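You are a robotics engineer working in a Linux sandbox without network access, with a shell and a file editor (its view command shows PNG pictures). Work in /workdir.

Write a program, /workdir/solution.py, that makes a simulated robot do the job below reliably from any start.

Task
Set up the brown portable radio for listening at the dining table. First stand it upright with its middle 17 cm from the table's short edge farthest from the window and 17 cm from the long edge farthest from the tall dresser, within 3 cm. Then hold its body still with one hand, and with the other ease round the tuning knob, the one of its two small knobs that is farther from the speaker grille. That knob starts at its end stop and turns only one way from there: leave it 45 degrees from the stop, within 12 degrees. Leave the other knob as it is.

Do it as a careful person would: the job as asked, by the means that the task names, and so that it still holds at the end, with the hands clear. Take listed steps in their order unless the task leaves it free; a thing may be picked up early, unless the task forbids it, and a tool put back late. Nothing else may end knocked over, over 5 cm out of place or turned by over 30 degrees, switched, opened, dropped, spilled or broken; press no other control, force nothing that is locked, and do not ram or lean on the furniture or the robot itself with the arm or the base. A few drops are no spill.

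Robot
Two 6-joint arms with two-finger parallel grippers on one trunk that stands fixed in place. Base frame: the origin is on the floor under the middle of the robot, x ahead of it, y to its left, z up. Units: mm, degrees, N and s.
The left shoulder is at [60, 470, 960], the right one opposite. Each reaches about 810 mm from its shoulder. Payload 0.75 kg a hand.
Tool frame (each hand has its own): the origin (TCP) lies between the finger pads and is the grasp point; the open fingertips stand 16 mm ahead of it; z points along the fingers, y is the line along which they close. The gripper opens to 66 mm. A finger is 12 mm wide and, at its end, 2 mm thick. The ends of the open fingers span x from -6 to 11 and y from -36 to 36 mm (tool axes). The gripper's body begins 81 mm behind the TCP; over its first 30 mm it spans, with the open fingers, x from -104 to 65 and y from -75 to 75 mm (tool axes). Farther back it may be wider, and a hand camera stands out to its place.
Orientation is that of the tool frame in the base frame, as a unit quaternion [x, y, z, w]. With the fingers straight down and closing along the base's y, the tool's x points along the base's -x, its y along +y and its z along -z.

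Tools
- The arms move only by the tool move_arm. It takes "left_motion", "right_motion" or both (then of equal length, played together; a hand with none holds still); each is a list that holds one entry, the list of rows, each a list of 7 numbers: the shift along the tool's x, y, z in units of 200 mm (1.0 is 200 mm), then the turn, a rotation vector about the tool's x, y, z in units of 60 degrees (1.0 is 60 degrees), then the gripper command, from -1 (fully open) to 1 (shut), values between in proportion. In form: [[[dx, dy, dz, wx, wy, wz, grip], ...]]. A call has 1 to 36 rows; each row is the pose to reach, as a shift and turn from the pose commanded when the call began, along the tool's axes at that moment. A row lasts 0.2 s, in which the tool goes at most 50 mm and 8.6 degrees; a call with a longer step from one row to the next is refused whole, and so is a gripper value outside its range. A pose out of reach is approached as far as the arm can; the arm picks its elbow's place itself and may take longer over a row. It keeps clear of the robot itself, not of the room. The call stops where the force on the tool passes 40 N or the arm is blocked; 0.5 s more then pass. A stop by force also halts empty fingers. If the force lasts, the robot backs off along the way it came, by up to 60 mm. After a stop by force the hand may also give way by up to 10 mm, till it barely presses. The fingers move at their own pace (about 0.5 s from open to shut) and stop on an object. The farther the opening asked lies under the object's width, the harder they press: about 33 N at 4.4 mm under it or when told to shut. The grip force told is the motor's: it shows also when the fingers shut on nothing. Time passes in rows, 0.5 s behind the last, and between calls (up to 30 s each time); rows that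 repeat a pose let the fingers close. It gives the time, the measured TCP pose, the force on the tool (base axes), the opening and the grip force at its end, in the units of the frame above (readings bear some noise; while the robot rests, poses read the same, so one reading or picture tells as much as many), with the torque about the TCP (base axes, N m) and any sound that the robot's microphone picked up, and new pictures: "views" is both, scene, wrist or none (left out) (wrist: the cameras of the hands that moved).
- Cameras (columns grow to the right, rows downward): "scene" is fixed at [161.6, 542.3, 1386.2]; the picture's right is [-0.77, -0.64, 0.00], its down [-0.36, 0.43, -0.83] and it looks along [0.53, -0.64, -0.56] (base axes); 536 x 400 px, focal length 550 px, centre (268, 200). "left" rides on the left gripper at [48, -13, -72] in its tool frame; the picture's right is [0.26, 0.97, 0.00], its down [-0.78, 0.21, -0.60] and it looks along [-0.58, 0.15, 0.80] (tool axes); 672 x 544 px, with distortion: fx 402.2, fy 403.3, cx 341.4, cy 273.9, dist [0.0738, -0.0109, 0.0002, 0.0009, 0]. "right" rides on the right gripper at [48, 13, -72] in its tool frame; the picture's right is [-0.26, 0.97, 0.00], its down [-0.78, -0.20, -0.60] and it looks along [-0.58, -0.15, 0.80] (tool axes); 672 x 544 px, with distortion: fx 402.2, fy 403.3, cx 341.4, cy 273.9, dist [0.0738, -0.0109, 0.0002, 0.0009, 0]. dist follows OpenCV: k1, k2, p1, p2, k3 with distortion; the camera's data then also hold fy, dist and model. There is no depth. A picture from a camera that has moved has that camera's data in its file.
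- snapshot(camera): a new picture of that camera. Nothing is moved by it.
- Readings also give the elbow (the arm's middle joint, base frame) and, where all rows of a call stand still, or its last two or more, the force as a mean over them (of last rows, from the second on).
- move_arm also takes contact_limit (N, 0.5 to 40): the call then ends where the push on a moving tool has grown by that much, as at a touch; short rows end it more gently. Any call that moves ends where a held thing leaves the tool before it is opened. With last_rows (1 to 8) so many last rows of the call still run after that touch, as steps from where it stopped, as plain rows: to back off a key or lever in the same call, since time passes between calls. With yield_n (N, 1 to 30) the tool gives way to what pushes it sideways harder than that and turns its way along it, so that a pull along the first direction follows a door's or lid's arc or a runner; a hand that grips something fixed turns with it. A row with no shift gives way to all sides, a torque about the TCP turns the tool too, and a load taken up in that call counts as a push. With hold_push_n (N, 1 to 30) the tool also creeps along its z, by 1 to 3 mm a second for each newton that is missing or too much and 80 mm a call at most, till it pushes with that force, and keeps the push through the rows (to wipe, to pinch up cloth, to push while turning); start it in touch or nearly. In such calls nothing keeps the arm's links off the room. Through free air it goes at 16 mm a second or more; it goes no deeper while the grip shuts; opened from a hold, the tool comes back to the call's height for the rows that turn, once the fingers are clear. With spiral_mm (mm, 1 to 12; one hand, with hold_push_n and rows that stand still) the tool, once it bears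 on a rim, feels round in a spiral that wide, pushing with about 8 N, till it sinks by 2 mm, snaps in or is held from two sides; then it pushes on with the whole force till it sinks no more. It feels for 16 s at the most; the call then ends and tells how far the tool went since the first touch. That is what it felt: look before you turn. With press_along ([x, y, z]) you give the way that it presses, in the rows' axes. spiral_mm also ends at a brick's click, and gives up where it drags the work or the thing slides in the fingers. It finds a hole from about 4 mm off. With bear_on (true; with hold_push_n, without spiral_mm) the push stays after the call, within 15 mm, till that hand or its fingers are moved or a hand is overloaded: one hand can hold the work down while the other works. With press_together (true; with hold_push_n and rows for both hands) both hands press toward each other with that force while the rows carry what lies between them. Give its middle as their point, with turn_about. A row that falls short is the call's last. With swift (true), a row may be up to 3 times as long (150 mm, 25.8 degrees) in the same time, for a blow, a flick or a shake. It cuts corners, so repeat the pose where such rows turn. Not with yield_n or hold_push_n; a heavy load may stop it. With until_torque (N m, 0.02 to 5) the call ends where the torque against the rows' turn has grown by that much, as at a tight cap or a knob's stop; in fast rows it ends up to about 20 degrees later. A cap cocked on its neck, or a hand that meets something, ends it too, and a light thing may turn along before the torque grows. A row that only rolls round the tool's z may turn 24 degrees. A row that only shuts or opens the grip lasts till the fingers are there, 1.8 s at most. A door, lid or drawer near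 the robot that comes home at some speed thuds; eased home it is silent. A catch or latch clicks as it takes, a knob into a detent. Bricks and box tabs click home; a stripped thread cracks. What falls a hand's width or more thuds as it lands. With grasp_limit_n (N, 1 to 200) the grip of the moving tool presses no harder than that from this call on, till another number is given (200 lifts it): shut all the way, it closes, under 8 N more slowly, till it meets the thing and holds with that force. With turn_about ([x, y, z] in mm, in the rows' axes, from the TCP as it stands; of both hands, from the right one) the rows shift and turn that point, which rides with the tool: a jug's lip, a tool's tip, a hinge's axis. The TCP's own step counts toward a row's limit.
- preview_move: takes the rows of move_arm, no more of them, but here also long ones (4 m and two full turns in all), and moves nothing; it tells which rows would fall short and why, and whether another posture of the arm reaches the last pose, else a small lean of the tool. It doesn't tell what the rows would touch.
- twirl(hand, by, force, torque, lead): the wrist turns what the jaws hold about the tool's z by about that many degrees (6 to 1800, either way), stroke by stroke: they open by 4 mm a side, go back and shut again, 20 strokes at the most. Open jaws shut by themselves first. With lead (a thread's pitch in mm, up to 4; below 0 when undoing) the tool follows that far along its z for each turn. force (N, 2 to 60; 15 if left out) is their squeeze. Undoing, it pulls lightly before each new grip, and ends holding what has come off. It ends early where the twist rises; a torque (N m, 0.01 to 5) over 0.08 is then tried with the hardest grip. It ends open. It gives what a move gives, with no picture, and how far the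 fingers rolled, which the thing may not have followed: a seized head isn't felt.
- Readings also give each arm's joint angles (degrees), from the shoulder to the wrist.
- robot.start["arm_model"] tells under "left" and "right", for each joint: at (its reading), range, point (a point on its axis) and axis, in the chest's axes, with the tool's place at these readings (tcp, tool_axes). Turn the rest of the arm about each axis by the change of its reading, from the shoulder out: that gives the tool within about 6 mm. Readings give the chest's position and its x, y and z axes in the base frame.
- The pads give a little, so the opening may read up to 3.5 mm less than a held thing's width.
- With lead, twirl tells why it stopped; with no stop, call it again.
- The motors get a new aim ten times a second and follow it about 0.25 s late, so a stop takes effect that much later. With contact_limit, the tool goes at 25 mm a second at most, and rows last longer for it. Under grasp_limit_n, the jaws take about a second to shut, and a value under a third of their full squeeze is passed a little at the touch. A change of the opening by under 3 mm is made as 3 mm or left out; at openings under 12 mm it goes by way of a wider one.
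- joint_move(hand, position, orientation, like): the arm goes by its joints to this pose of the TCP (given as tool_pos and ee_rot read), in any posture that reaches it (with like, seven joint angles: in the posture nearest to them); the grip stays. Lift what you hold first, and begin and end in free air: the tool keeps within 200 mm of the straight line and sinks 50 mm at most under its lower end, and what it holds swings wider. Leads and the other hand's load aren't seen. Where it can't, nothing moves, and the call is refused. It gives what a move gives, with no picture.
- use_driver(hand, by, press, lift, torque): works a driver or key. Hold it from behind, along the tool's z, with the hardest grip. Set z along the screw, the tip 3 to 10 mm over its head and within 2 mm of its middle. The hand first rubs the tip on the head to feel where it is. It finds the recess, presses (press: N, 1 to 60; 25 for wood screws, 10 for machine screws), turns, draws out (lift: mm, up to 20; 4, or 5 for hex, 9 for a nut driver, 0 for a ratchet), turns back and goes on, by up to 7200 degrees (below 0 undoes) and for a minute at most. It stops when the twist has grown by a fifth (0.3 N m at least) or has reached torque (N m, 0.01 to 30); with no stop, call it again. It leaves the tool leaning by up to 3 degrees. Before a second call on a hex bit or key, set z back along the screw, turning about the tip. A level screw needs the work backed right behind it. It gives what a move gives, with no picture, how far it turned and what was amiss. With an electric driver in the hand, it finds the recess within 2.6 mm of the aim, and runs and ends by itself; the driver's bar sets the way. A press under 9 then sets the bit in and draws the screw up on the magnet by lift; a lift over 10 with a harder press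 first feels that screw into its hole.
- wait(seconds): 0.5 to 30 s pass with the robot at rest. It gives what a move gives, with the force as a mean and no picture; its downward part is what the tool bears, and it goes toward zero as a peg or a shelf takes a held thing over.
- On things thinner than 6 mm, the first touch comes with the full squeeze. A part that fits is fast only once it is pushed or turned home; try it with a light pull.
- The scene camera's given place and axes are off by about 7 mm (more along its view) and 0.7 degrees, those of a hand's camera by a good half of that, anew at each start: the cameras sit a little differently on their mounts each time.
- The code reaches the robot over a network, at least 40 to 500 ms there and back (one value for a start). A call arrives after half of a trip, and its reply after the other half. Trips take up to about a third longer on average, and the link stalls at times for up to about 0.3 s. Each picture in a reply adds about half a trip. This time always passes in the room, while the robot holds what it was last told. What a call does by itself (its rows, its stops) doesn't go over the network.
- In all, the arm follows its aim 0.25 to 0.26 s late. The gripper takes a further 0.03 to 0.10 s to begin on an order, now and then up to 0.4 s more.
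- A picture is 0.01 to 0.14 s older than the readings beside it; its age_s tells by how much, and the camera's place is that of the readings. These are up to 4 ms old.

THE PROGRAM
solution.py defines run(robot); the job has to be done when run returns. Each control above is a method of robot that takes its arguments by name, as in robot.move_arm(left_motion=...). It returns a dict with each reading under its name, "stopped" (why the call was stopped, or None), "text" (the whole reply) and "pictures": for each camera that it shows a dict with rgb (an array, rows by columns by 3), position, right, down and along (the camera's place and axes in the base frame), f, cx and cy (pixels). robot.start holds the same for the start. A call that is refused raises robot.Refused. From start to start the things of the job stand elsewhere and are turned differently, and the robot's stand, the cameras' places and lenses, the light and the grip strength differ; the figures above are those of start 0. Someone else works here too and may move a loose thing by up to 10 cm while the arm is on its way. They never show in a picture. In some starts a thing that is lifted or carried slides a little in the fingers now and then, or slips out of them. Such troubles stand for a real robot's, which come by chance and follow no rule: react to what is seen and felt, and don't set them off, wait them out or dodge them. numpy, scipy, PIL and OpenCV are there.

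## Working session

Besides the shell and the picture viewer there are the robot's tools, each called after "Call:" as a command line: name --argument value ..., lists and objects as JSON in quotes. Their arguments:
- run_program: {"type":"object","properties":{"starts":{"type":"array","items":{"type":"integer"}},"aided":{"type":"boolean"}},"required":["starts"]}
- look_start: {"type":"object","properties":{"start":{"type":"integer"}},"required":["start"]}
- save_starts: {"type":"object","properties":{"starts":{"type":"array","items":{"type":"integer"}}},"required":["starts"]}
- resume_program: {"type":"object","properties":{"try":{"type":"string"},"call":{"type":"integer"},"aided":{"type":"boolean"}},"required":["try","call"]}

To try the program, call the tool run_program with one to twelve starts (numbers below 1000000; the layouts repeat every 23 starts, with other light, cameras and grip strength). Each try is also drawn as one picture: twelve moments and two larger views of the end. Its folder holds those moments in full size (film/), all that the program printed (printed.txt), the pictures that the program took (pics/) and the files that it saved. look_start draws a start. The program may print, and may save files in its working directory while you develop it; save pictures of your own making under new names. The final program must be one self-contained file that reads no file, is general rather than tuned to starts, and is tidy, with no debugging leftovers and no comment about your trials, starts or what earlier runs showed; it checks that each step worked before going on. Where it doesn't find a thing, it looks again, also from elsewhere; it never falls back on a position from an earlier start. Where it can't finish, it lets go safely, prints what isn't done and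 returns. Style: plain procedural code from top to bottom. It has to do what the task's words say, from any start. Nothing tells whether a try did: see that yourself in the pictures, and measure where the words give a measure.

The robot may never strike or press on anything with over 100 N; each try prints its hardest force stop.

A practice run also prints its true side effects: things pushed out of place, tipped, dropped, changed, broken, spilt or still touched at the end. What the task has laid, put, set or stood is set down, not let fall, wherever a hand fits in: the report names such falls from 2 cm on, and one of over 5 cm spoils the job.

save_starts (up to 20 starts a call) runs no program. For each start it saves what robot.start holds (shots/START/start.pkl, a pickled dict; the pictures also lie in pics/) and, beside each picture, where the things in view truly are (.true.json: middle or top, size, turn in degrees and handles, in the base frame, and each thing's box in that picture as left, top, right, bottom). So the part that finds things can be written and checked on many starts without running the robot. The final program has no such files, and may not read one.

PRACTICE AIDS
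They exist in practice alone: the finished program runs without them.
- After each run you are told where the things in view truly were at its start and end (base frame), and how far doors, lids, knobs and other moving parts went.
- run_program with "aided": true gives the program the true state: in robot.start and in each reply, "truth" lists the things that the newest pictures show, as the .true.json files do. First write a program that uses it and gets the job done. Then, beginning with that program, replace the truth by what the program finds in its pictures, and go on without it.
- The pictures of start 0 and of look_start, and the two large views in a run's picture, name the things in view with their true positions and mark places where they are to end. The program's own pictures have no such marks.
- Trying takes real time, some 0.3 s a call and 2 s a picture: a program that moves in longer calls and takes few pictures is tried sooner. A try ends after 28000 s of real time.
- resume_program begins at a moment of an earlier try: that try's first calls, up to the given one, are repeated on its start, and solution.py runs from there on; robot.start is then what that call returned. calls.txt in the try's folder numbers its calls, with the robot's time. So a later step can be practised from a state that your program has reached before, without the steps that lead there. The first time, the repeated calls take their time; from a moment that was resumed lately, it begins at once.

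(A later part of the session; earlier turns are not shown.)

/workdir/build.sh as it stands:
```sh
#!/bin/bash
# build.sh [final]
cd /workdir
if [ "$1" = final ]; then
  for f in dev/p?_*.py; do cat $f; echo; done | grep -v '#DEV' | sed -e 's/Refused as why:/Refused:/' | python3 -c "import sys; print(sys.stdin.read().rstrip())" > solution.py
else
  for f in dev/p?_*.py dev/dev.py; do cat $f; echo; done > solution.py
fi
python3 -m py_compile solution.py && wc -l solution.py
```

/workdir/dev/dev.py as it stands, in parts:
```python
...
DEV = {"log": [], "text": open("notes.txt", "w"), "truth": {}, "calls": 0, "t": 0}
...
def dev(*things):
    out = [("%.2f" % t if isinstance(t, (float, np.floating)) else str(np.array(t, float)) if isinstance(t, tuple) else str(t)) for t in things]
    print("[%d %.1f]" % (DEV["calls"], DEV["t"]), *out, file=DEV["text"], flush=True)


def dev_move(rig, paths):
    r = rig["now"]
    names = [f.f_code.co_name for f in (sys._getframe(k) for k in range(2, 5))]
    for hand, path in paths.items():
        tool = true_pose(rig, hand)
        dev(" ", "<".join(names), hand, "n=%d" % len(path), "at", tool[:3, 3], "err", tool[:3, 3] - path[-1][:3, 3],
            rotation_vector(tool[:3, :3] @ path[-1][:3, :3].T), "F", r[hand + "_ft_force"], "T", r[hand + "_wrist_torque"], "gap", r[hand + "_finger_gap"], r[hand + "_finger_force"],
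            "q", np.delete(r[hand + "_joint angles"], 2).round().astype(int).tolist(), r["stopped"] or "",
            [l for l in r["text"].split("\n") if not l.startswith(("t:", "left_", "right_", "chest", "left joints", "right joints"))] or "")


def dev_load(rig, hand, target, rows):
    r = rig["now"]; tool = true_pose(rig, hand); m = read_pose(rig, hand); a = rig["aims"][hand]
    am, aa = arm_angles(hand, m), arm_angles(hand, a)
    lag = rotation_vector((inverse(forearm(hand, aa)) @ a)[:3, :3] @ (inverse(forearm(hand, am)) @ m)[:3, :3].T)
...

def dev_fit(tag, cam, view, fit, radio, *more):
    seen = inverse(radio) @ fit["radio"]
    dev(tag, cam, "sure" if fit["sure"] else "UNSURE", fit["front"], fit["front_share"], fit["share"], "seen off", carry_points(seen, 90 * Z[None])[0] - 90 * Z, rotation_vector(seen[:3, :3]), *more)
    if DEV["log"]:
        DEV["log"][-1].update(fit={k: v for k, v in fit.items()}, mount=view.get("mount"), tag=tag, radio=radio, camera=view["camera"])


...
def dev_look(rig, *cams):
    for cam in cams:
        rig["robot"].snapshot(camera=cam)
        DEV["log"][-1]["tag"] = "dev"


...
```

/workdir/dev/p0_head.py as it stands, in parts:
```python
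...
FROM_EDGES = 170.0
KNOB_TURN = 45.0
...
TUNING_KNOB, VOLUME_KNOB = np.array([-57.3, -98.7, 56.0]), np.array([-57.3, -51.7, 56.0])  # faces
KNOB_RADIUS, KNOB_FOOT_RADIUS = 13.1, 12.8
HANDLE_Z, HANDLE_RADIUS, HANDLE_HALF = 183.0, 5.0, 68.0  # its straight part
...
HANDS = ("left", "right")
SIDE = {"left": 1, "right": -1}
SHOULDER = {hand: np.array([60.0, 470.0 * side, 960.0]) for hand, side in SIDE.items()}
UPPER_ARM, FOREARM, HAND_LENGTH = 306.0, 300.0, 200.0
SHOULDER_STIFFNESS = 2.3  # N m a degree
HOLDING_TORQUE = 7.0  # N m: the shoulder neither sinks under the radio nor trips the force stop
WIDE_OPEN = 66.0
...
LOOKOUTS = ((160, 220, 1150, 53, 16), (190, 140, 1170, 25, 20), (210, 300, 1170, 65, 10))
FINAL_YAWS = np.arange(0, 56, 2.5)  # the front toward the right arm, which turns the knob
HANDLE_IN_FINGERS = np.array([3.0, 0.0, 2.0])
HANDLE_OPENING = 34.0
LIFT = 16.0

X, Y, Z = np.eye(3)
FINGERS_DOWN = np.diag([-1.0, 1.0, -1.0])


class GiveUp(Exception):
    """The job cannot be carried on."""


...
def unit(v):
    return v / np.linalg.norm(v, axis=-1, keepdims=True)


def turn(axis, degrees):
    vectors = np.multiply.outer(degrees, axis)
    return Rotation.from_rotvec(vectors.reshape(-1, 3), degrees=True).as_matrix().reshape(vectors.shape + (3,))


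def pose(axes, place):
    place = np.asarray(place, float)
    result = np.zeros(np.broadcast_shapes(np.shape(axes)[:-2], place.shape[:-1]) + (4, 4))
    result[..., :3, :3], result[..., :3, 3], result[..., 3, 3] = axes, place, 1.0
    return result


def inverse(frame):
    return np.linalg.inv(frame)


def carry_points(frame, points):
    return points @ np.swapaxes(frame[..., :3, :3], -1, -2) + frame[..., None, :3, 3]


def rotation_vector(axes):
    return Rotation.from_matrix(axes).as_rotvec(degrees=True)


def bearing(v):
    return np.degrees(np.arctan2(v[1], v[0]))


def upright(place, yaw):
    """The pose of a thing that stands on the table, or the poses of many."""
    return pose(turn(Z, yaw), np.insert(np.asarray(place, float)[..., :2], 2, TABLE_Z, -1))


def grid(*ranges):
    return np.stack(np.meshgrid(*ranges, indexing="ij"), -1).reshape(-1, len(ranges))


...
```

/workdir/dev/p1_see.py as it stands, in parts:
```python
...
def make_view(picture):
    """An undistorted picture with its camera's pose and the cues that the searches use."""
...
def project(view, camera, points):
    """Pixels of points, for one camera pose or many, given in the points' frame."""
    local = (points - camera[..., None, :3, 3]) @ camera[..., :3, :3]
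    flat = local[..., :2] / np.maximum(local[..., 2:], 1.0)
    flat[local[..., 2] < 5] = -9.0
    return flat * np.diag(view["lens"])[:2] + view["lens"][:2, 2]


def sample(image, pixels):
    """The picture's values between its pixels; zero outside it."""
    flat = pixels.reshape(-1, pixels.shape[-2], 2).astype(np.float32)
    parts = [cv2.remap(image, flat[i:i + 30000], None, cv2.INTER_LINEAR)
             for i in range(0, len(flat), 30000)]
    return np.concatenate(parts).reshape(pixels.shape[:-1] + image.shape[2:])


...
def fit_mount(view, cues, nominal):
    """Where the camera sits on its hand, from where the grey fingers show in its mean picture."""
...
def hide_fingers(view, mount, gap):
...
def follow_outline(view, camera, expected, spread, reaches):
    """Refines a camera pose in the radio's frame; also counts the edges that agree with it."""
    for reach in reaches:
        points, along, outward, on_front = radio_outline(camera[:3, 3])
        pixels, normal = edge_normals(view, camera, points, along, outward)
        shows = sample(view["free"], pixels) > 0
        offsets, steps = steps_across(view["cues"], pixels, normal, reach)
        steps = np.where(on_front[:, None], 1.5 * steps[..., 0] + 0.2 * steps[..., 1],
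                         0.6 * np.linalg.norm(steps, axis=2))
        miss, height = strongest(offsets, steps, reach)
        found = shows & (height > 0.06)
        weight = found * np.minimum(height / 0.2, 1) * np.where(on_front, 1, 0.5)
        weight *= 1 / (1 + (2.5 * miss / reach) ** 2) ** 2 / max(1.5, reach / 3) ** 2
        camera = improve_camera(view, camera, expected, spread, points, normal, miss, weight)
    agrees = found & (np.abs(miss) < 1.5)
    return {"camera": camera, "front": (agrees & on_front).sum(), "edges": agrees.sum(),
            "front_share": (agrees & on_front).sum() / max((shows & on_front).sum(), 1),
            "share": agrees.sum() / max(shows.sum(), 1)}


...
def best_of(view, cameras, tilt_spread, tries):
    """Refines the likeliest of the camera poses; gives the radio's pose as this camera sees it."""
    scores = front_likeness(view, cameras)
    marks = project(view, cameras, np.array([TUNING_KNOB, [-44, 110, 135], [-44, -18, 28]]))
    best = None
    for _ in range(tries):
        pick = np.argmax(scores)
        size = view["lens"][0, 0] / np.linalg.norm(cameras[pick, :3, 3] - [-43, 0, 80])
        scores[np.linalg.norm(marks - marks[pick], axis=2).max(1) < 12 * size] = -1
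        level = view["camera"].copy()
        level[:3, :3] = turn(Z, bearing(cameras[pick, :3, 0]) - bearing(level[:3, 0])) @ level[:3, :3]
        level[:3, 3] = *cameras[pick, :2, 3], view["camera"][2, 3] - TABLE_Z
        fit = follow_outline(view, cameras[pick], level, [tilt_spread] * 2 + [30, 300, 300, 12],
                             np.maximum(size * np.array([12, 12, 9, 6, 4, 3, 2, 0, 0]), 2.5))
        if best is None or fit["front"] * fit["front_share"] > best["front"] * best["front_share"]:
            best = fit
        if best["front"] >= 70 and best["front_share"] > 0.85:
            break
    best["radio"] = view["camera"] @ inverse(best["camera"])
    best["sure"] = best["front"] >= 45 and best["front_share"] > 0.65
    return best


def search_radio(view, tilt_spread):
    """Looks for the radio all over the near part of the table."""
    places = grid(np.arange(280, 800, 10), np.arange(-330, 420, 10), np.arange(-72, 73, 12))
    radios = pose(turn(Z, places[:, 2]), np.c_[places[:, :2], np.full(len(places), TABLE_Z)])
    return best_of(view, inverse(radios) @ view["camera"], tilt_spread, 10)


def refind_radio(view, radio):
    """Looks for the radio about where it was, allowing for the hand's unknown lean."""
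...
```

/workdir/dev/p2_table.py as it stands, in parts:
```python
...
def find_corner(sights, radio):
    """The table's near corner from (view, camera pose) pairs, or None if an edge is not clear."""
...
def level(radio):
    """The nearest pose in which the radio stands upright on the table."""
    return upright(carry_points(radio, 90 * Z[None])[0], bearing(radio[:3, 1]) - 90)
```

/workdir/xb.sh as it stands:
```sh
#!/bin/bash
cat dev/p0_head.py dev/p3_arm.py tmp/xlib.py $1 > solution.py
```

View /workdir/tmp/a.png

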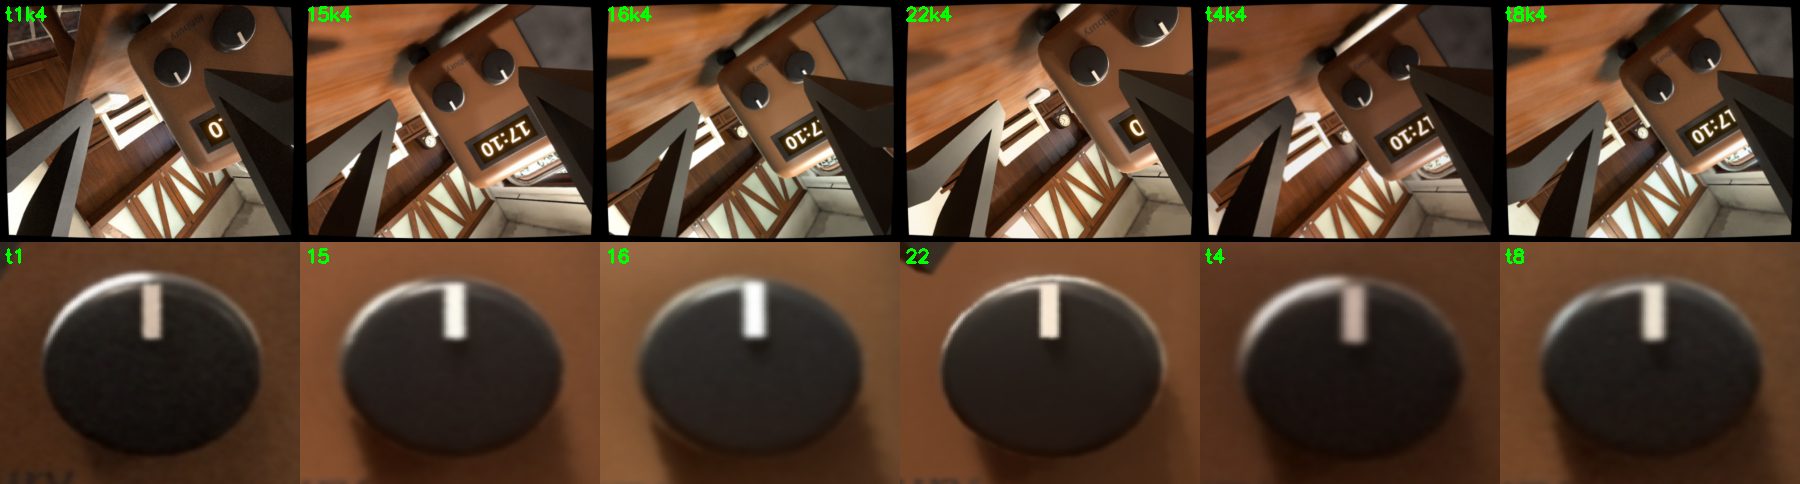

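```bash
cd /workdir && python3 - <<'EOF'
p='dev/p0_head.py'; s=open(p).read()
s=s.replace("SHOULDER_STIFFNESS = 2.3  # N m a degree","SHOULDER_STIFFNESS, ELBOW_STIFFNESS = 2.3, 5.0  # N m a degree\nFIRST_LEADS = np.array([[0.2, 1.5, 0.35], [-0.2, -1.1, -0.35]])  # see play")
s=s.replace("LIFT = 16.0\n","LIFT = 16.0\nHOLD_ASIDE, HOLD_Z = 45.0, 172.0  # the holding hand's place, with its fingertips on the body's top\nKNOB_IN_FINGERS = np.array([4.0, 0.0, 9.0])\nKNOB_OPENING = 39.0\n")
s=s.replace('''

class GiveUp''','''GRIP_LEANS = np.array([(forward, sideways) for forward in range(0, 61, 5) for sideways in range(-10, 36, 5)])


class GiveUp''')
s=s.replace("FINGERS_DOWN = np.diag([-1.0, 1.0, -1.0])\nGRIP","FINGERS_DOWN = np.diag([-1.0, 1.0, -1.0])\nGRIP")
open(p,'w').write(s)

p='dev/p1_see.py'; s=open(p).read()
s=s.replace("    agrees = found & (np.abs(miss) < 1.5)\n","    agrees = found & (np.abs(miss) < 0.6 * reach)\n")
s=s.replace("np.maximum(size * np.array([12, 12, 9, 6, 4, 3, 2, 0, 0]), 2.5))","np.maximum(size * np.array([12, 12, 9, 6, 4, 3, 2, 1.3, 1.3]), 2.5))")
s=s.replace('''best["sure"] = best["front"] >= 45 and''','''best["sure"] = best["front"] >= (45 if size < 2 else 30) and''')
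open(p,'w').write(s)
EOF
cat > dev/p3_arm.py <<'EOF'

# ---------------------------------------------------------------- the arms

def wrist(tool):
    return tool[..., :3, 3] - HAND_LENGTH * tool[..., :3, 2]


def from_wrist(axes, place):
    return pose(axes, place + HAND_LENGTH * axes[:, 2])


def arm_angles(hand, tool):
    """The arm's bearing, the upper arm's rise and the elbow's bend for a pose of the tool."""
    x, y, z = np.moveaxis(wrist(tool) - SHOULDER[hand], -1, 0)
    cosine = (x * x + y * y + z * z - UPPER_ARM ** 2 - FOREARM ** 2) / (2 * UPPER_ARM * FOREARM)
    bend = np.arccos(np.clip(cosine, -1, 1))
    rise = np.arctan2(z, np.hypot(x, y)) + np.arctan2(np.sin(bend), UPPER_ARM / FOREARM + np.cos(bend))
    return np.degrees(np.stack([np.arctan2(y, x), rise, bend], -1))


def forearm(hand, angles):
    """The pose of the forearm's end, with x along the forearm."""
    upper = turn(Z, angles[..., 0]) @ turn(Y, -angles[..., 1])
    axes = upper @ turn(Y, angles[..., 2])
    return pose(axes, SHOULDER[hand] + UPPER_ARM * upper[..., 0] + FOREARM * axes[..., 0])


def wrist_angles(hand, tool):
    """How far the hand is bent down from the forearm, and how far that bend is rolled aside."""
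    pointing = (inverse(forearm(hand, arm_angles(hand, tool))) @ tool)[..., :3, 2]
    return np.degrees([np.arccos(pointing[..., 0]), np.arctan2(pointing[..., 1], -pointing[..., 2])])


def strain(hand, tools):
    """How awkward poses are: the arm near full stretch, the hand in line with the forearm, or
    the forearm rolled far round."""
    elbow, (bend, roll) = arm_angles(hand, tools)[..., 2], wrist_angles(hand, tools)
    return ((np.maximum(58 - elbow, 0) ** 2 + np.maximum(27 - bend, 0) ** 2) / 4
            + np.maximum(np.abs(roll) - 50, 0))


# ---------------------------------------------------------------- moving the arms

def new_rig(robot):
    """All that is known about the robot: its readings, commands, cameras and the hands' errors."""
    rig = {"robot": robot, "now": robot.start, "opening": dict.fromkeys(HANDS, WIDE_OPEN),
           "leads": {hand: FIRST_LEADS.copy() for hand in HANDS}, "mounts": {}, "watchers": {},
           "errors": dict.fromkeys(HANDS, (np.eye(3), np.zeros(3)))}
    rig["aims"] = {hand: read_pose(rig, hand) for hand in HANDS}
    rig["lookout_errors"] = dict(rig["errors"])
    return rig


def read_pose(rig, hand):
    axes = Rotation.from_quat(rig["now"][hand + "_ee_rot"]).as_matrix()
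    return pose(axes, rig["now"][hand + "_tool_pos"])


def true_pose(rig, hand):
    """Where the hand is, by its reading and the error that its last look has shown."""
    (lean, offset), reading = rig["errors"][hand], read_pose(rig, hand)
    return from_wrist(lean @ reading[:3, :3], wrist(reading) + offset)


def reading_for(rig, hand, tool):
    lean, offset = rig["errors"][hand]
    return from_wrist(lean.T @ tool[:3, :3], wrist(tool) - offset)


def lead_of(rig, hand):
    """By how much the command is ahead of each of the arm's three angles."""
    return arm_angles(hand, rig["aims"][hand]) - arm_angles(hand, read_pose(rig, hand))


def arm_torques(rig, hand):
    """With how many N m the shoulder and the elbow lift, their friction included."""
    place, force = wrist(read_pose(rig, hand)), np.array(rig["now"][hand + "_ft_force"])
    axis = unit(np.cross(place - SHOULDER[hand], Z))
    return np.cross(force, place - [SHOULDER[hand], rig["now"][hand + "_elbow"]]) @ axis / 1000


def send(rig, aims, **options):
    """Commands each hand through its list of poses; tells why the call was stopped, if it was."""
    for hand, path in aims.items():
        steps = inverse(rig["aims"][hand]) @ np.array(path)
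        grip = np.full(len(steps), 1 - 2 * rig["opening"][hand] / WIDE_OPEN)
        rows = np.c_[steps[:, :3, 3] / 200, rotation_vector(steps[:, :3, :3]) / 60, grip]
        options[hand + "_motion"] = [rows.round(6).tolist()]
    rig["now"] = rig["robot"].move_arm(**options)
    for hand, path in aims.items():
        rig["aims"][hand] = read_pose(rig, hand) if rig["now"]["stopped"] else path[-1]
    return rig["now"]["stopped"]


def play(rig, paths, push=None, **options):
    """Runs the hands through true poses; tells why the call was stopped, if it was.

    Friction holds a joint until its command leads it far enough, so each joint gets the lead that
    it last needed for the same direction. Where a hand bears on something, push changes its leads.
    """
    aims, ways = {}, {}
    for hand, path in paths.items():
        tools = np.array([read_pose(rig, hand)] * 3 + [reading_for(rig, hand, tool) for tool in path])
        angles, leads, way = arm_angles(hand, tools), [lead_of(rig, hand)], np.zeros(3)
        for row in range(1, len(tools)):
            if push is None:
                ahead = angles[min(row + 4, len(tools) - 1)] - angles[row - 1]
                way = np.where(np.abs(ahead) > 0.15, np.sign(ahead), way)
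                change = np.select([way > 0, way < 0], rig["leads"][hand] - leads[-1])
            else:
                change = np.divide(push, len(tools) - 1)
            leads.append(leads[-1] + np.clip(change, -1.1, 1.1))
        forearms, on_forearm = forearm(hand, angles + leads), inverse(forearm(hand, angles)) @ tools
        twist = inverse(forearms[0]) @ rig["aims"][hand] @ inverse(on_forearm[0])
        aims[hand], ways[hand] = (forearms @ twist @ on_forearm)[1:], way
    stopped = send(rig, aims, **options)
    for hand, way in ways.items():
        learned = np.array([way > 0, way < 0]) & (not stopped)
        rig["leads"][hand] = np.where(learned, np.clip(lead_of(rig, hand), -3.5, 3.5), rig["leads"][hand])
    dev_move(rig, paths)  #DEV
    return stopped


def glide(rig, goals, pace=1.0, **options):
    """Moves the hands straight to their goals, with a soft start and end."""
    starts = {hand: true_pose(rig, hand) for hand in goals}
    rows = max(np.max(np.divide(apart(starts[hand], goals[hand]), (21, 4))) for hand in goals)
    shares = np.linspace(0, 1, int(np.clip(np.ceil(rows / pace), 2, 34)) + 1)[1:]
    shares -= np.sin(2 * np.pi * shares) / (4 * np.pi)
    paths = {hand: [between(starts[hand], goals[hand], s) for s in shares] for hand in goals}
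    return play(rig, paths, **options)


def reach(rig, goals, pace=1.0, within=10.0, tries=4):
    """Glides to the goals and corrects what is missing; tells whether the hands got there."""
    for _ in range(tries):
        if glide(rig, goals, pace):
            return False
        if all(apart(true_pose(rig, hand), goal)[0] < within for hand, goal in goals.items()):
            return True
    return all(apart(true_pose(rig, hand), goal)[0] < within + 4 for hand, goal in goals.items())


def hoist(rig, hand, target, torque=HOLDING_TORQUE):
    """Moves a loaded hand like a crane: the shoulder only holds, and the elbow sets the height."""
    angles, wanted = arm_angles(hand, read_pose(rig, hand)), reading_for(rig, hand, target)
    height = wrist(wanted)[2] - SHOULDER[hand][2] - UPPER_ARM * np.sin(np.radians(angles[1]))
    angles[0], angles[2] = arm_angles(hand, wanted)[0], angles[1] - np.degrees(np.arcsin(height / FOREARM))
    push = np.clip(0.8 * (torque - arm_torques(rig, hand)[0]) / SHOULDER_STIFFNESS, -2, 2)
    target = shifted(target, forearm(hand, angles)[:3, 3] - wrist(wanted))
    return glide(rig, {hand: target}, 0.3, push=push * Y)


def relax(rig, hand):
    """Takes the strain out of shoulder and elbow, so that the hand does not jump when it opens."""
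    for _ in range(3):
        push = np.r_[0, arm_torques(rig, hand) / [-SHOULDER_STIFFNESS, ELBOW_STIFFNESS]]
        if np.abs(push).max() < 0.5:
            return
        play(rig, {hand: [true_pose(rig, hand)] * 2}, push=push)


def set_opening(rig, hand, opening, **options):
    rig["opening"][hand] = opening
    send(rig, {hand: [rig["aims"][hand]] * 2}, **options)
    dev_move(rig, {hand: [true_pose(rig, hand)]})  #DEV
    return rig["now"][hand + "_finger_gap"]


def swing_to(rig, hand, tool, like):
    """Goes by the joints, which can turn the wrist over; tells whether that was possible."""
    reading = reading_for(rig, hand, tool)
    orientation = Rotation.from_matrix(reading[:3, :3]).as_quat()
    try:
        rig["now"] = rig["robot"].joint_move(hand=hand, position=reading[:3, 3].tolist(),
                                             orientation=orientation.tolist(), like=like)
    except rig["robot"].Refused as why:
        dev("refused", why)  #DEV
        return False
    rig["aims"][hand] = read_pose(rig, hand) if rig["now"]["stopped"] else reading
    dev_move(rig, {hand: [tool]})  #DEV
    return not rig["now"]["stopped"]


# ---------------------------------------------------------------- looking

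def take_view(rig, camera, far=False):
    """A new picture. Far views with open fingers also serve to find the camera's true mount."""
    view = make_view(rig["robot"].snapshot(camera=camera)["pictures"][camera])
    if camera in HANDS:
        tool, gap = read_pose(rig, camera), rig["now"][camera + "_finger_gap"]
        view["mount"] = learn_mount(rig, camera, view, inverse(tool) @ view["camera"],
                                    far and gap > WIDE_OPEN - 1)
        view["camera"] = true_pose(rig, camera) @ view["mount"]
        hide_fingers(view, view["mount"], gap)
    return view


def learn_mount(rig, hand, view, nominal, usable):
    known = rig["mounts"].setdefault(hand, {"mount": nominal, "quality": 0.0, "cues": []})
    if usable and (len(known["cues"]) < 2 or known["quality"] < 0.93):
        known["cues"].append(view["cues"])
        mount, quality = fit_mount(view, np.mean(known["cues"], 0), nominal)
        if quality > known["quality"] - 0.05:
            known.update(mount=mount, quality=quality)
        dev("mount", hand, len(known["cues"]), quality, mount[:3, 3] - nominal[:3, 3])  #DEV
    return known["mount"]


def place_hand(rig, hand, view, fit, radio):
    """Learns how far the hand is from its reading, from where its camera sees the radio."""
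    tool, reading = radio @ fit["camera"] @ inverse(view["mount"]), read_pose(rig, hand)
    rig["errors"][hand] = tool[:3, :3] @ reading[:3, :3].T, wrist(tool) - wrist(reading)


def sight_radio(rig, hand, radio, far=False):
    """Sets the hand right by the radio. Gives its view and fit, or None if the radio has gone."""
    view = take_view(rig, hand, far)
    fit = refind_radio(view, radio)
    jump = apart(true_pose(rig, hand), radio @ fit["camera"] @ inverse(view["mount"]))
    dev_fit("sight", hand, view, fit, radio, jump)  #DEV
    if not fit["sure"] or jump[0] > 40 or jump[1] > 10:
        return None
    place_hand(rig, hand, view, fit, radio)
    return view, fit
EOF
cat >> dev/p0_head.py <<'EOF'


def shifted(frame, shift):
    return pose(frame[..., :3, :3], frame[..., :3, 3] + shift)


def ahead_of(tool, distance):
    return shifted(tool, distance * tool[:3, 2])


def between(start, end, share):
    swing = rotation_vector(end[:3, :3] @ start[:3, :3].T)
    return pose(turn(swing, share) @ start[:3, :3], start[:3, 3] + share * (end[:3, 3] - start[:3, 3]))


def apart(one, other):
    """The distance and the angle between two poses."""
    step = inverse(one) @ other
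    return np.linalg.norm(step[:3, 3]), np.linalg.norm(rotation_vector(step[:3, :3]))
EOF
cat > dev/p4_place.py <<'EOF'

# ---------------------------------------------------------------- surveying the table

def look_round(rig):
    """Finds the radio and where it is to stand, from one pair of lookouts after the other."""
    for ahead, aside, height, inward, raised in LOOKOUTS:
        rig["errors"], rig["opening"] = dict(rig["lookout_errors"]), dict.fromkeys(HANDS, WIDE_OPEN)
        glide(rig, {hand: pose(turn(Z, -inward * side) @ turn(Y, -raised) @ FINGERS_DOWN,
                               [ahead, aside * side, height]) for hand, side in SIDE.items()})
        views = {camera: take_view(rig, camera, far=True) for camera in ("scene",) + HANDS}
        fits = {camera: search_radio(view, 1.0 if camera == "scene" else 3.5)
                for camera, view in views.items()}
        for camera in fits: dev_fit("search", camera, views[camera], fits[camera], np.eye(4))  #DEV
        fits = {camera: fit for camera, fit in fits.items() if fit["sure"]}
        if not any(hand in fits for hand in HANDS):
            continue
        found = [(level(fit["radio"]), 8 if camera == "scene" else 1) for camera, fit in fits.items()]
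        yaw = np.average([bearing(r[:3, 0]) for r, _ in found], weights=[w for _, w in found])
        radio = upright(np.mean([r[:3, 3] for r, _ in found], 0), yaw)
        if any(apart(r, radio)[0] > 45 for r, _ in found):
            continue
        corner = find_corner([(views[c], radio @ fit["camera"]) for c, fit in fits.items()], radio)
        if corner is None:
            dev("no corner")  #DEV
            continue
        for hand in HANDS:
            if hand in fits:
                place_hand(rig, hand, views[hand], fits[hand], radio)
        rig["lookout_errors"] = dict(rig["errors"])
        rig["watchers"] = {camera: radio @ fit["camera"] for camera, fit in fits.items()}
        goal = carry_points(corner, np.array([[FROM_EDGES, FROM_EDGES, 0]]))[0, :2]
        dev("survey", radio[:2, 3], yaw, "goal", goal, "corner yaw", bearing(corner[:3, 0]), "off", radio[:2, 3] - goal)  #DEV
        return radio, goal
    raise GiveUp("the radio and the table's corner were not both found")


def watch(rig, busy, radio):
    """The radio's pose as a camera that has stood still sees it, or None if none sees it."""
    for camera in sorted(set(rig["watchers"]) - {busy}):
        view = take_view(rig, camera)
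        view["camera"] = rig["watchers"][camera]
        fit = refind_radio(view, radio)
        if not fit["sure"]:
            fit = search_radio(view, 1.0)
        dev_fit("watch", camera, view, fit, radio)  #DEV
        if fit["sure"]:
            return fit["radio"]
    return None


# ---------------------------------------------------------------- taking the radio by its handle

def handle_grip(hand, forward, sideways):
    """The tool's pose on the middle of the handle, leaning in from the front and from the side."""
    side = SIDE[hand]
    axes = turn(Y, -forward) @ turn(X, -sideways * side) @ turn(Z, -90 * side) @ FINGERS_DOWN
    return pose(axes, HANDLE_Z * Z - axes @ HANDLE_IN_FINGERS)


def looking_pose(rig, hand, radio, grip):
    """An easy pose, turned little from the grip, in which the hand's camera sees the radio's front."""
    mount, choices = rig["mounts"][hand]["mount"], []
    ray = grip[:3, :3] @ mount[:3, :3] @ unit(np.array([0, -0.25, 1]))
    for aside in range(5, 61, 5):
        eye = turn(Z, -aside * SIDE[hand]) @ [-230, 0, 340]
        wanted = unit([-43, -10, 100] - eye)
        axes = turn(unit(np.cross(ray, wanted)), np.degrees(np.arccos(ray @ wanted))) @ grip[:3, :3]
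        tool = radio @ pose(axes, eye - axes @ mount[:3, 3])
        choices.append((strain(hand, tool) + abs(aside - 35), aside, tool))
    dev("looking", min(choices)[:2])  #DEV
    return min(choices)[2]


def reach_handle(rig, hand, radio, grip):
    """Takes a close look at the radio and brings the open fingers round its handle.

    Gives False, with the hand clear of it, if the radio is no longer where it was.
    """
    if not reach(rig, {hand: looking_pose(rig, hand, radio, grip)}, within=25):
        return False
    if not sight_radio(rig, hand, radio, far=True):
        return False
    rig["opening"][hand] = HANDLE_OPENING
    hover = ahead_of(radio @ grip, -45)
    if reach(rig, {hand: shifted(hover, 25 * Z)}, within=25) and reach(rig, {hand: hover}, 0.5, 4):
        seen = watch(rig, hand, radio)
        if seen is None or np.all(np.less(apart(level(seen), radio), (10, 5))):
            if reach(rig, {hand: shifted(radio @ grip, 1.5 * Z)}, 0.3, 2.5, 3):
                return True
    leave_handle(rig, hand)
    return False


def leave_handle(rig, hand):
    set_opening(rig, hand, HANDLE_OPENING)
    clear = shifted(ahead_of(true_pose(rig, hand), -55), 4 * Z)
    glide(rig, {hand: clear}, 0.4)
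    glide(rig, {hand: shifted(clear, [-30, 0, 60])})


# ---------------------------------------------------------------- carrying the radio

def swing_costs(starts, ends):
    """What it costs to carry the radio from each start to each end, by hand and grip.

    Under the radio's weight the shoulder cannot draw the arm in, so the wrist has to keep its
    distance from the shoulder: the radio comes nearer by turning round the wrist.
    """
    costs = []
    for hand in HANDS:
        tools = [poses[:, None] @ handle_grip(hand, *GRIP_LEANS.T) for poses in (starts, ends)]
        radii = [np.linalg.norm((wrist(t) - SHOULDER[hand])[..., :2], axis=-1) for t in tools]
        costs.append(np.maximum(strain(hand, tools[0])[:, None], strain(hand, tools[1]))
                     + 4 * np.abs(radii[0][:, None] - radii[1]) + np.abs(GRIP_LEANS) @ [0.5, 0.3])
    return np.stack(costs, 2)


def plan_carry(radio, goal):
    """The hand, its grip and where it sets the radio down: at the goal, or else on the way."""
    ends, liking = upright(goal, FINAL_YAWS), 0.7 * np.abs(FINAL_YAWS - 22)
    costs = swing_costs(radio[None], ends)[0] + liking[:, None, None]
    if costs.min() > 110:
        ways = grid(np.arange(-20, 101, 20), np.arange(-100, 101, 20), np.arange(-20, 51, 10))
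        ways = ways[np.abs(ways[:, 1]) < ways[:, 0] + 21]
        halts = upright(goal + ways[:, :2], ways[:, 2])
        onward = (swing_costs(halts, ends).min((2, 3)) + liking).min(1)
        first = swing_costs(radio[None], halts)[0] + onward[:, None, None]
        if first.min() < costs.min():
            ends, costs = halts, first
    end, hand, grip = np.unravel_index(np.argmin(costs), costs.shape)
    dev("plan", costs.min(), HANDS[hand], GRIP_LEANS[grip], ends[end][:2, 3], bearing(ends[end][:3, 0]))  #DEV
    if costs.min() > 450:
        raise GiveUp("the radio's handle is out of reach")
    return HANDS[hand], handle_grip(HANDS[hand], *GRIP_LEANS[grip]), ends[end]


def holds_handle(rig, hand):
    return 4 < rig["now"][hand + "_finger_gap"] < 18


def set_down(rig, hand, held):
    """Lowers the radio in short steps until the table has taken its weight off the elbow."""
    for _ in range(12):
        tool = true_pose(rig, hand)
        if arm_torques(rig, hand)[1] < -1.2 or tool[2, 3] < held[2, 3] - 12 or not holds_handle(rig, hand):
            break
        if hoist(rig, hand, shifted(held, (tool[2, 3] - 4 - held[2, 3]) * Z), HOLDING_TORQUE - 1):
            break
    relax(rig, hand)


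def carry_radio(rig, radio, goal):
    """Takes the radio by its handle, low over the table, toward the goal."""
    hand, grip, end = plan_carry(radio, goal)
    if not reach_handle(rig, hand, radio, grip):
        return
    set_opening(rig, hand, 0.0)
    dev_look(rig, hand)  #DEV
    grip = inverse(radio) @ true_pose(rig, hand)
    legs = int(np.ceil(np.max(np.divide(apart(radio, end), (25, 8)))))
    stations = [(0, 4), (0, 10), (0, LIFT)] + [(share, LIFT) for share in np.linspace(0, 1, legs + 1)]
    place = radio
    for share, height in stations:
        if not holds_handle(rig, hand):
            break
        place = between(radio, end, share)
        if hoist(rig, hand, shifted(place @ grip, height * Z)):
            break
        watch(rig, hand, true_pose(rig, hand) @ inverse(grip))  #DEV
    set_down(rig, hand, place @ grip)
    watch(rig, hand, true_pose(rig, hand) @ inverse(grip))  #DEV
    leave_handle(rig, hand)
EOF
cat > dev/p5_knob.py <<'EOF'

# ---------------------------------------------------------------- holding the radio

def hold_radio(rig, radio):
    """The left hand grips the handle and presses its fingertips on the body; tells if it does."""
    leans = np.arange(20, 51, 5)
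    grips = shifted(handle_grip("left", 0, leans), HOLD_ASIDE * Y)
    grip = grips[np.argmin(strain("left", radio @ grips) + leans / 2)]
    if not reach_handle(rig, "left", radio, grip):
        return False
    set_opening(rig, "left", 17.0)
    pressing = radio @ ahead_of(grip, (HOLD_Z - grip[2, 3]) / grip[2, 2])
    glide(rig, {"left": pressing}, 0.2)
    needed = rig["leads"]["left"][1, 1] - 1.4
    for _ in range(5):
        missing = needed - lead_of(rig, "left")[1]
        if missing > -0.3:
            break
        push = [0, max(missing, -2), (arm_torques(rig, "left")[1] + 3) / ELBOW_STIFFNESS]
        play(rig, {"left": [true_pose(rig, "left")] * 3}, push=push)
    set_opening(rig, "left", 0.0)
    dev_look(rig, "left", "scene"); watch(rig, "left", radio)  #DEV
    dev("hold", true_pose(rig, "left")[:3, 3] - pressing[:3, 3], missing)  #DEV
    if holds_handle(rig, "left") and missing > -0.7 and apart(true_pose(rig, "left"), pressing)[0] < 14:
        return True
    release_radio(rig)
    return False


def release_radio(rig):
    relax(rig, "left")
    leave_handle(rig, "left")


# ---------------------------------------------------------------- turning the knob

def knob_pose(roll, back):
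    """The right hand, rolled about the tuning knob's axis and so far back from its grip on it."""
    axes = turn(X, roll) @ turn(Y, -64) @ FINGERS_DOWN
    return pose(axes, TUNING_KNOB + (2.5 - back) * X - axes @ KNOB_IN_FINGERS)


def pointer_angle(view, fit):
    """How far clockwise from upright the tuning knob's white mark stands, or None if it is unclear."""
    lines = grid(np.arange(-180, 180, 1.0), np.arange(-0.8, 0.81, 0.2))
    marks = grid([-0.4], [-2.4, -0.6, 0.6, 2.4], np.linspace(5.3, 10.8, 8))
    points = TUNING_KNOB + (marks + lines[:, 1, None, None] * Y) @ np.swapaxes(turn(X, lines[:, 0]), 1, 2)
    pixels = project(view, fit["camera"], points.reshape(-1, 3)).reshape(len(lines), -1, 2)
    light = sample(view["light"].mean(2), pixels).reshape(len(lines), 4, -1)
    ridge = (light[:, 1:3].min(1) - light[:, ::3].max(1)).mean(1)
    best = ridge > 0.93 * ridge.max()
    dev("pointer", ridge.max(), lines[np.argmax(ridge)])  #DEV
    if ridge.max() < 0.3:
        return None
    return np.degrees(np.angle(np.exp(1j * np.radians(lines[best, 0])).sum()))


def read_knob(rig, radio, roll):
    """Looks at the tuning knob from a little way off and gives its mark's angle."""
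    for back in (65, 85, 50):
        reach(rig, {"right": radio @ knob_pose(roll, back)}, 0.6, 6, 3)
        seen = sight_radio(rig, "right", radio)
        angle = pointer_angle(*seen) if seen else None
        if angle is not None:
            return angle
    raise GiveUp("the tuning knob's mark could not be read")


def come_before_knob(rig, radio):
    """Brings the right hand before the radio with its wrist bent upward, which the knob needs."""
    for back, above in ((130, 110), (100, 140), (160, 150)):
        tool = radio @ shifted(knob_pose(0, back), above * Z)
        (swing, rise, elbow), (bend, roll) = arm_angles("right", tool), wrist_angles("right", tool)
        roll = roll % 360 - 180
        like = [float(a) for a in (swing, 90 - rise, 0, elbow, roll, -bend, -roll)]
        dev("like", np.array(like))  #DEV
        if swing_to(rig, "right", tool, like):
            if sight_radio(rig, "right", radio, far=True):
                return
    raise GiveUp("the right hand did not get before the tuning knob")


def twist_knob(rig, radio, by):
    """Pinches the tuning knob, eases it round by that much and lets it go."""
    rig["opening"]["right"] = KNOB_OPENING
    for back in (45, 20):
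        reach(rig, {"right": radio @ knob_pose(-by / 2, back)}, 0.5, 2.5, 4)
        sight_radio(rig, "right", radio)
    if reach(rig, {"right": radio @ knob_pose(-by / 2, 0)}, 0.25, 2, 3):
        dev_look(rig, "right")  #DEV
        if abs(set_opening(rig, "right", 0.0) - 2 * KNOB_RADIUS) < 6:
            dev_look(rig, "right")  #DEV
            axis = radio @ pose(np.eye(3), TUNING_KNOB)
            pinch = inverse(axis) @ true_pose(rig, "right")
            rolls = np.linspace(0, by, int(abs(by) / 2) + 2)[1:]
            play(rig, {"right": axis @ pose(turn(X, rolls), np.zeros(3)) @ pinch})
            dev_look(rig, "right", "scene")  #DEV
        set_opening(rig, "right", KNOB_OPENING)
    glide(rig, {"right": shifted(true_pose(rig, "right"), -35 * radio[:3, 0])}, 0.3)


def tune(rig, radio):
    """Turns the tuning knob away from its stop and measures by its mark how far it went."""
    come_before_knob(rig, radio)
    stop, turned, way = read_knob(rig, radio, 0), 0.0, 1
    for attempt in range(6):
        twist_knob(rig, radio, np.clip(way * KNOB_TURN - turned, -50, 50))
        turned = (read_knob(rig, radio, 0) - stop + 180) % 360 - 180
        dev("turned", turned)  #DEV
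        if abs(turned - way * KNOB_TURN) < 5:
            return
    raise GiveUp("the tuning knob stands %.0f degrees from its stop" % abs(turned))


def leave_knob(rig, radio):
    glide(rig, {"right": radio @ shifted(knob_pose(0, 130), 60 * Z)}, 0.6)
EOF
cat > dev/p6_run.py <<'EOF'

# ---------------------------------------------------------------- the job

def place_and_hold(rig):
    """Stands the radio at its place and takes hold of it there; gives its pose."""
    for _ in range(8):
        radio, goal = look_round(rig)
        yaw = bearing(radio[:3, 0])
        if np.linalg.norm(radio[:2, 3] - goal) > 16 or not FINAL_YAWS[0] - 10 < yaw < FINAL_YAWS[-1] + 10:
            carry_radio(rig, radio, goal)
        elif hold_radio(rig, radio):
            return radio
    raise GiveUp("the radio was not got to its place and held there")


def run(robot):
    rig = new_rig(robot)
    for hand in HANDS:
        take_view(rig, hand, far=True)
    starts = {hand: true_pose(rig, hand) for hand in HANDS}
    glide(rig, {hand: shifted(tool, [-60, 0, 1100 - tool[2, 3]]) for hand, tool in starts.items()})
    try:
        radio = place_and_hold(rig)
        tune(rig, radio)
        leave_knob(rig, radio)
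        release_radio(rig)
        dev_look(rig, "right")  #DEV
    except GiveUp as why:
        print("Not done:", why)
EOF
python3 - <<'EOF'
p='/workdir/dev/dev.py'; s=open(p).read()
old=s[s.index("def dev_move("):s.index("def dev_fit(")]
new='''def dev_move(rig, paths):
    r = rig["now"]
    names = [f.f_code.co_name for f in (sys._getframe(k) for k in range(1, 5))]
    names = [n for n in names if n not in ("play", "glide")][:2]
    for hand, path in paths.items():
        tool = true_pose(rig, hand)
        dev(" ", "<".join(names), hand[0], "n=%d" % len(path), tool[:3, 3].round(), "err", tool[:3, 3] - path[-1][:3, 3],
            "%.1f" % apart(tool, path[-1])[1], "tau", arm_torques(rig, hand), "F%.0f" % np.linalg.norm(r[hand + "_ft_force"]), "lead", lead_of(rig, hand), "gap %.0f" % r[hand + "_finger_gap"],
            "q", np.delete(r[hand + "_joint angles"], 2).round().astype(int).tolist(), r["stopped"] or "",
            [l for l in r["text"].split("\\n") if not l.startswith(("t:", "left_", "right_", "chest", "left joints", "right joints", "stops so far"))] or "")


'''
s=s.replace(old,new); open(p,'w').write(s)
EOF
./build.sh
```

```text
1077 solution.py
```

Call:
run_program --starts '[4,2]' --aided true

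```text
start 4: the program ran to its end; ended at 125 s after 92 calls; force stops 0; side effects: none; picture: runs/013_start4/film.png
truly, at the start (base frame, mm): radio middle [531.0, 116.0, 856.0], turned -90.0 degrees; dining table top [1061.0, 283.0, 760.0], turned -135.0 degrees; radio tuning knob middle [480.0, 17.0, 816.0], turned to 0.0 degrees (shut 0.0, open 270.0); radio volume knob middle [480.0, 64.0, 816.0], turned to 0.0 degrees (shut 0.0, open 270.0)
truly, at the end (base frame, mm): radio middle [459.0, 69.0, 856.0], turned -67.0 degrees; radio tuning knob middle [449.0, -42.0, 816.0], turned to 46.4 degrees (shut 0.0, open 270.0); radio volume knob middle [431.0, 2.0, 816.0], turned to 0.0 degrees (shut 0.0, open 270.0)
truly, parts that move: radio tuning knob turns from 0 (shut) to 270 (open) degrees: 0 at the start, 0 to 46.4 on the way, 46.4 at the end; radio volume knob turns from 0 (shut) to 270 (open) degrees: 0 at the start, 0 to 0 on the way, 0 at the end

start 2: the program ran to its end; ended at 205 s after 142 calls; force stops 0; side effects: none; picture: runs/013_start2/film.png
truly, at the start (base frame, mm): radio middle [600.0, -22.0, 856.0], turned -90.0 degrees; dining table top [1061.0, 283.0, 760.0], turned -135.0 degrees; radio tuning knob middle [548.0, -121.0, 816.0], turned to 0.0 degrees (shut 0.0, open 270.0); radio volume knob middle [548.0, -74.0, 816.0], turned to 0.0 degrees (shut 0.0, open 270.0)
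truly, at the end (base frame, mm): radio middle [452.0, 84.0, 856.0], turned -69.0 degrees; radio tuning knob middle [439.0, -27.0, 816.0], turned to 45.0 degrees (shut 0.0, open 270.0); radio volume knob middle [423.0, 17.0, 816.0], turned to 0.0 degrees (shut 0.0, open 270.0)
truly, parts that move: radio tuning knob turns from 0 (shut) to 270 (open) degrees: 0 at the start, 0 to 45 on the way, 45 at the end; radio volume knob turns from 0 (shut) to 270 (open) degrees: 0 at the start, 0 to 0 on the way, 0 at the end
```

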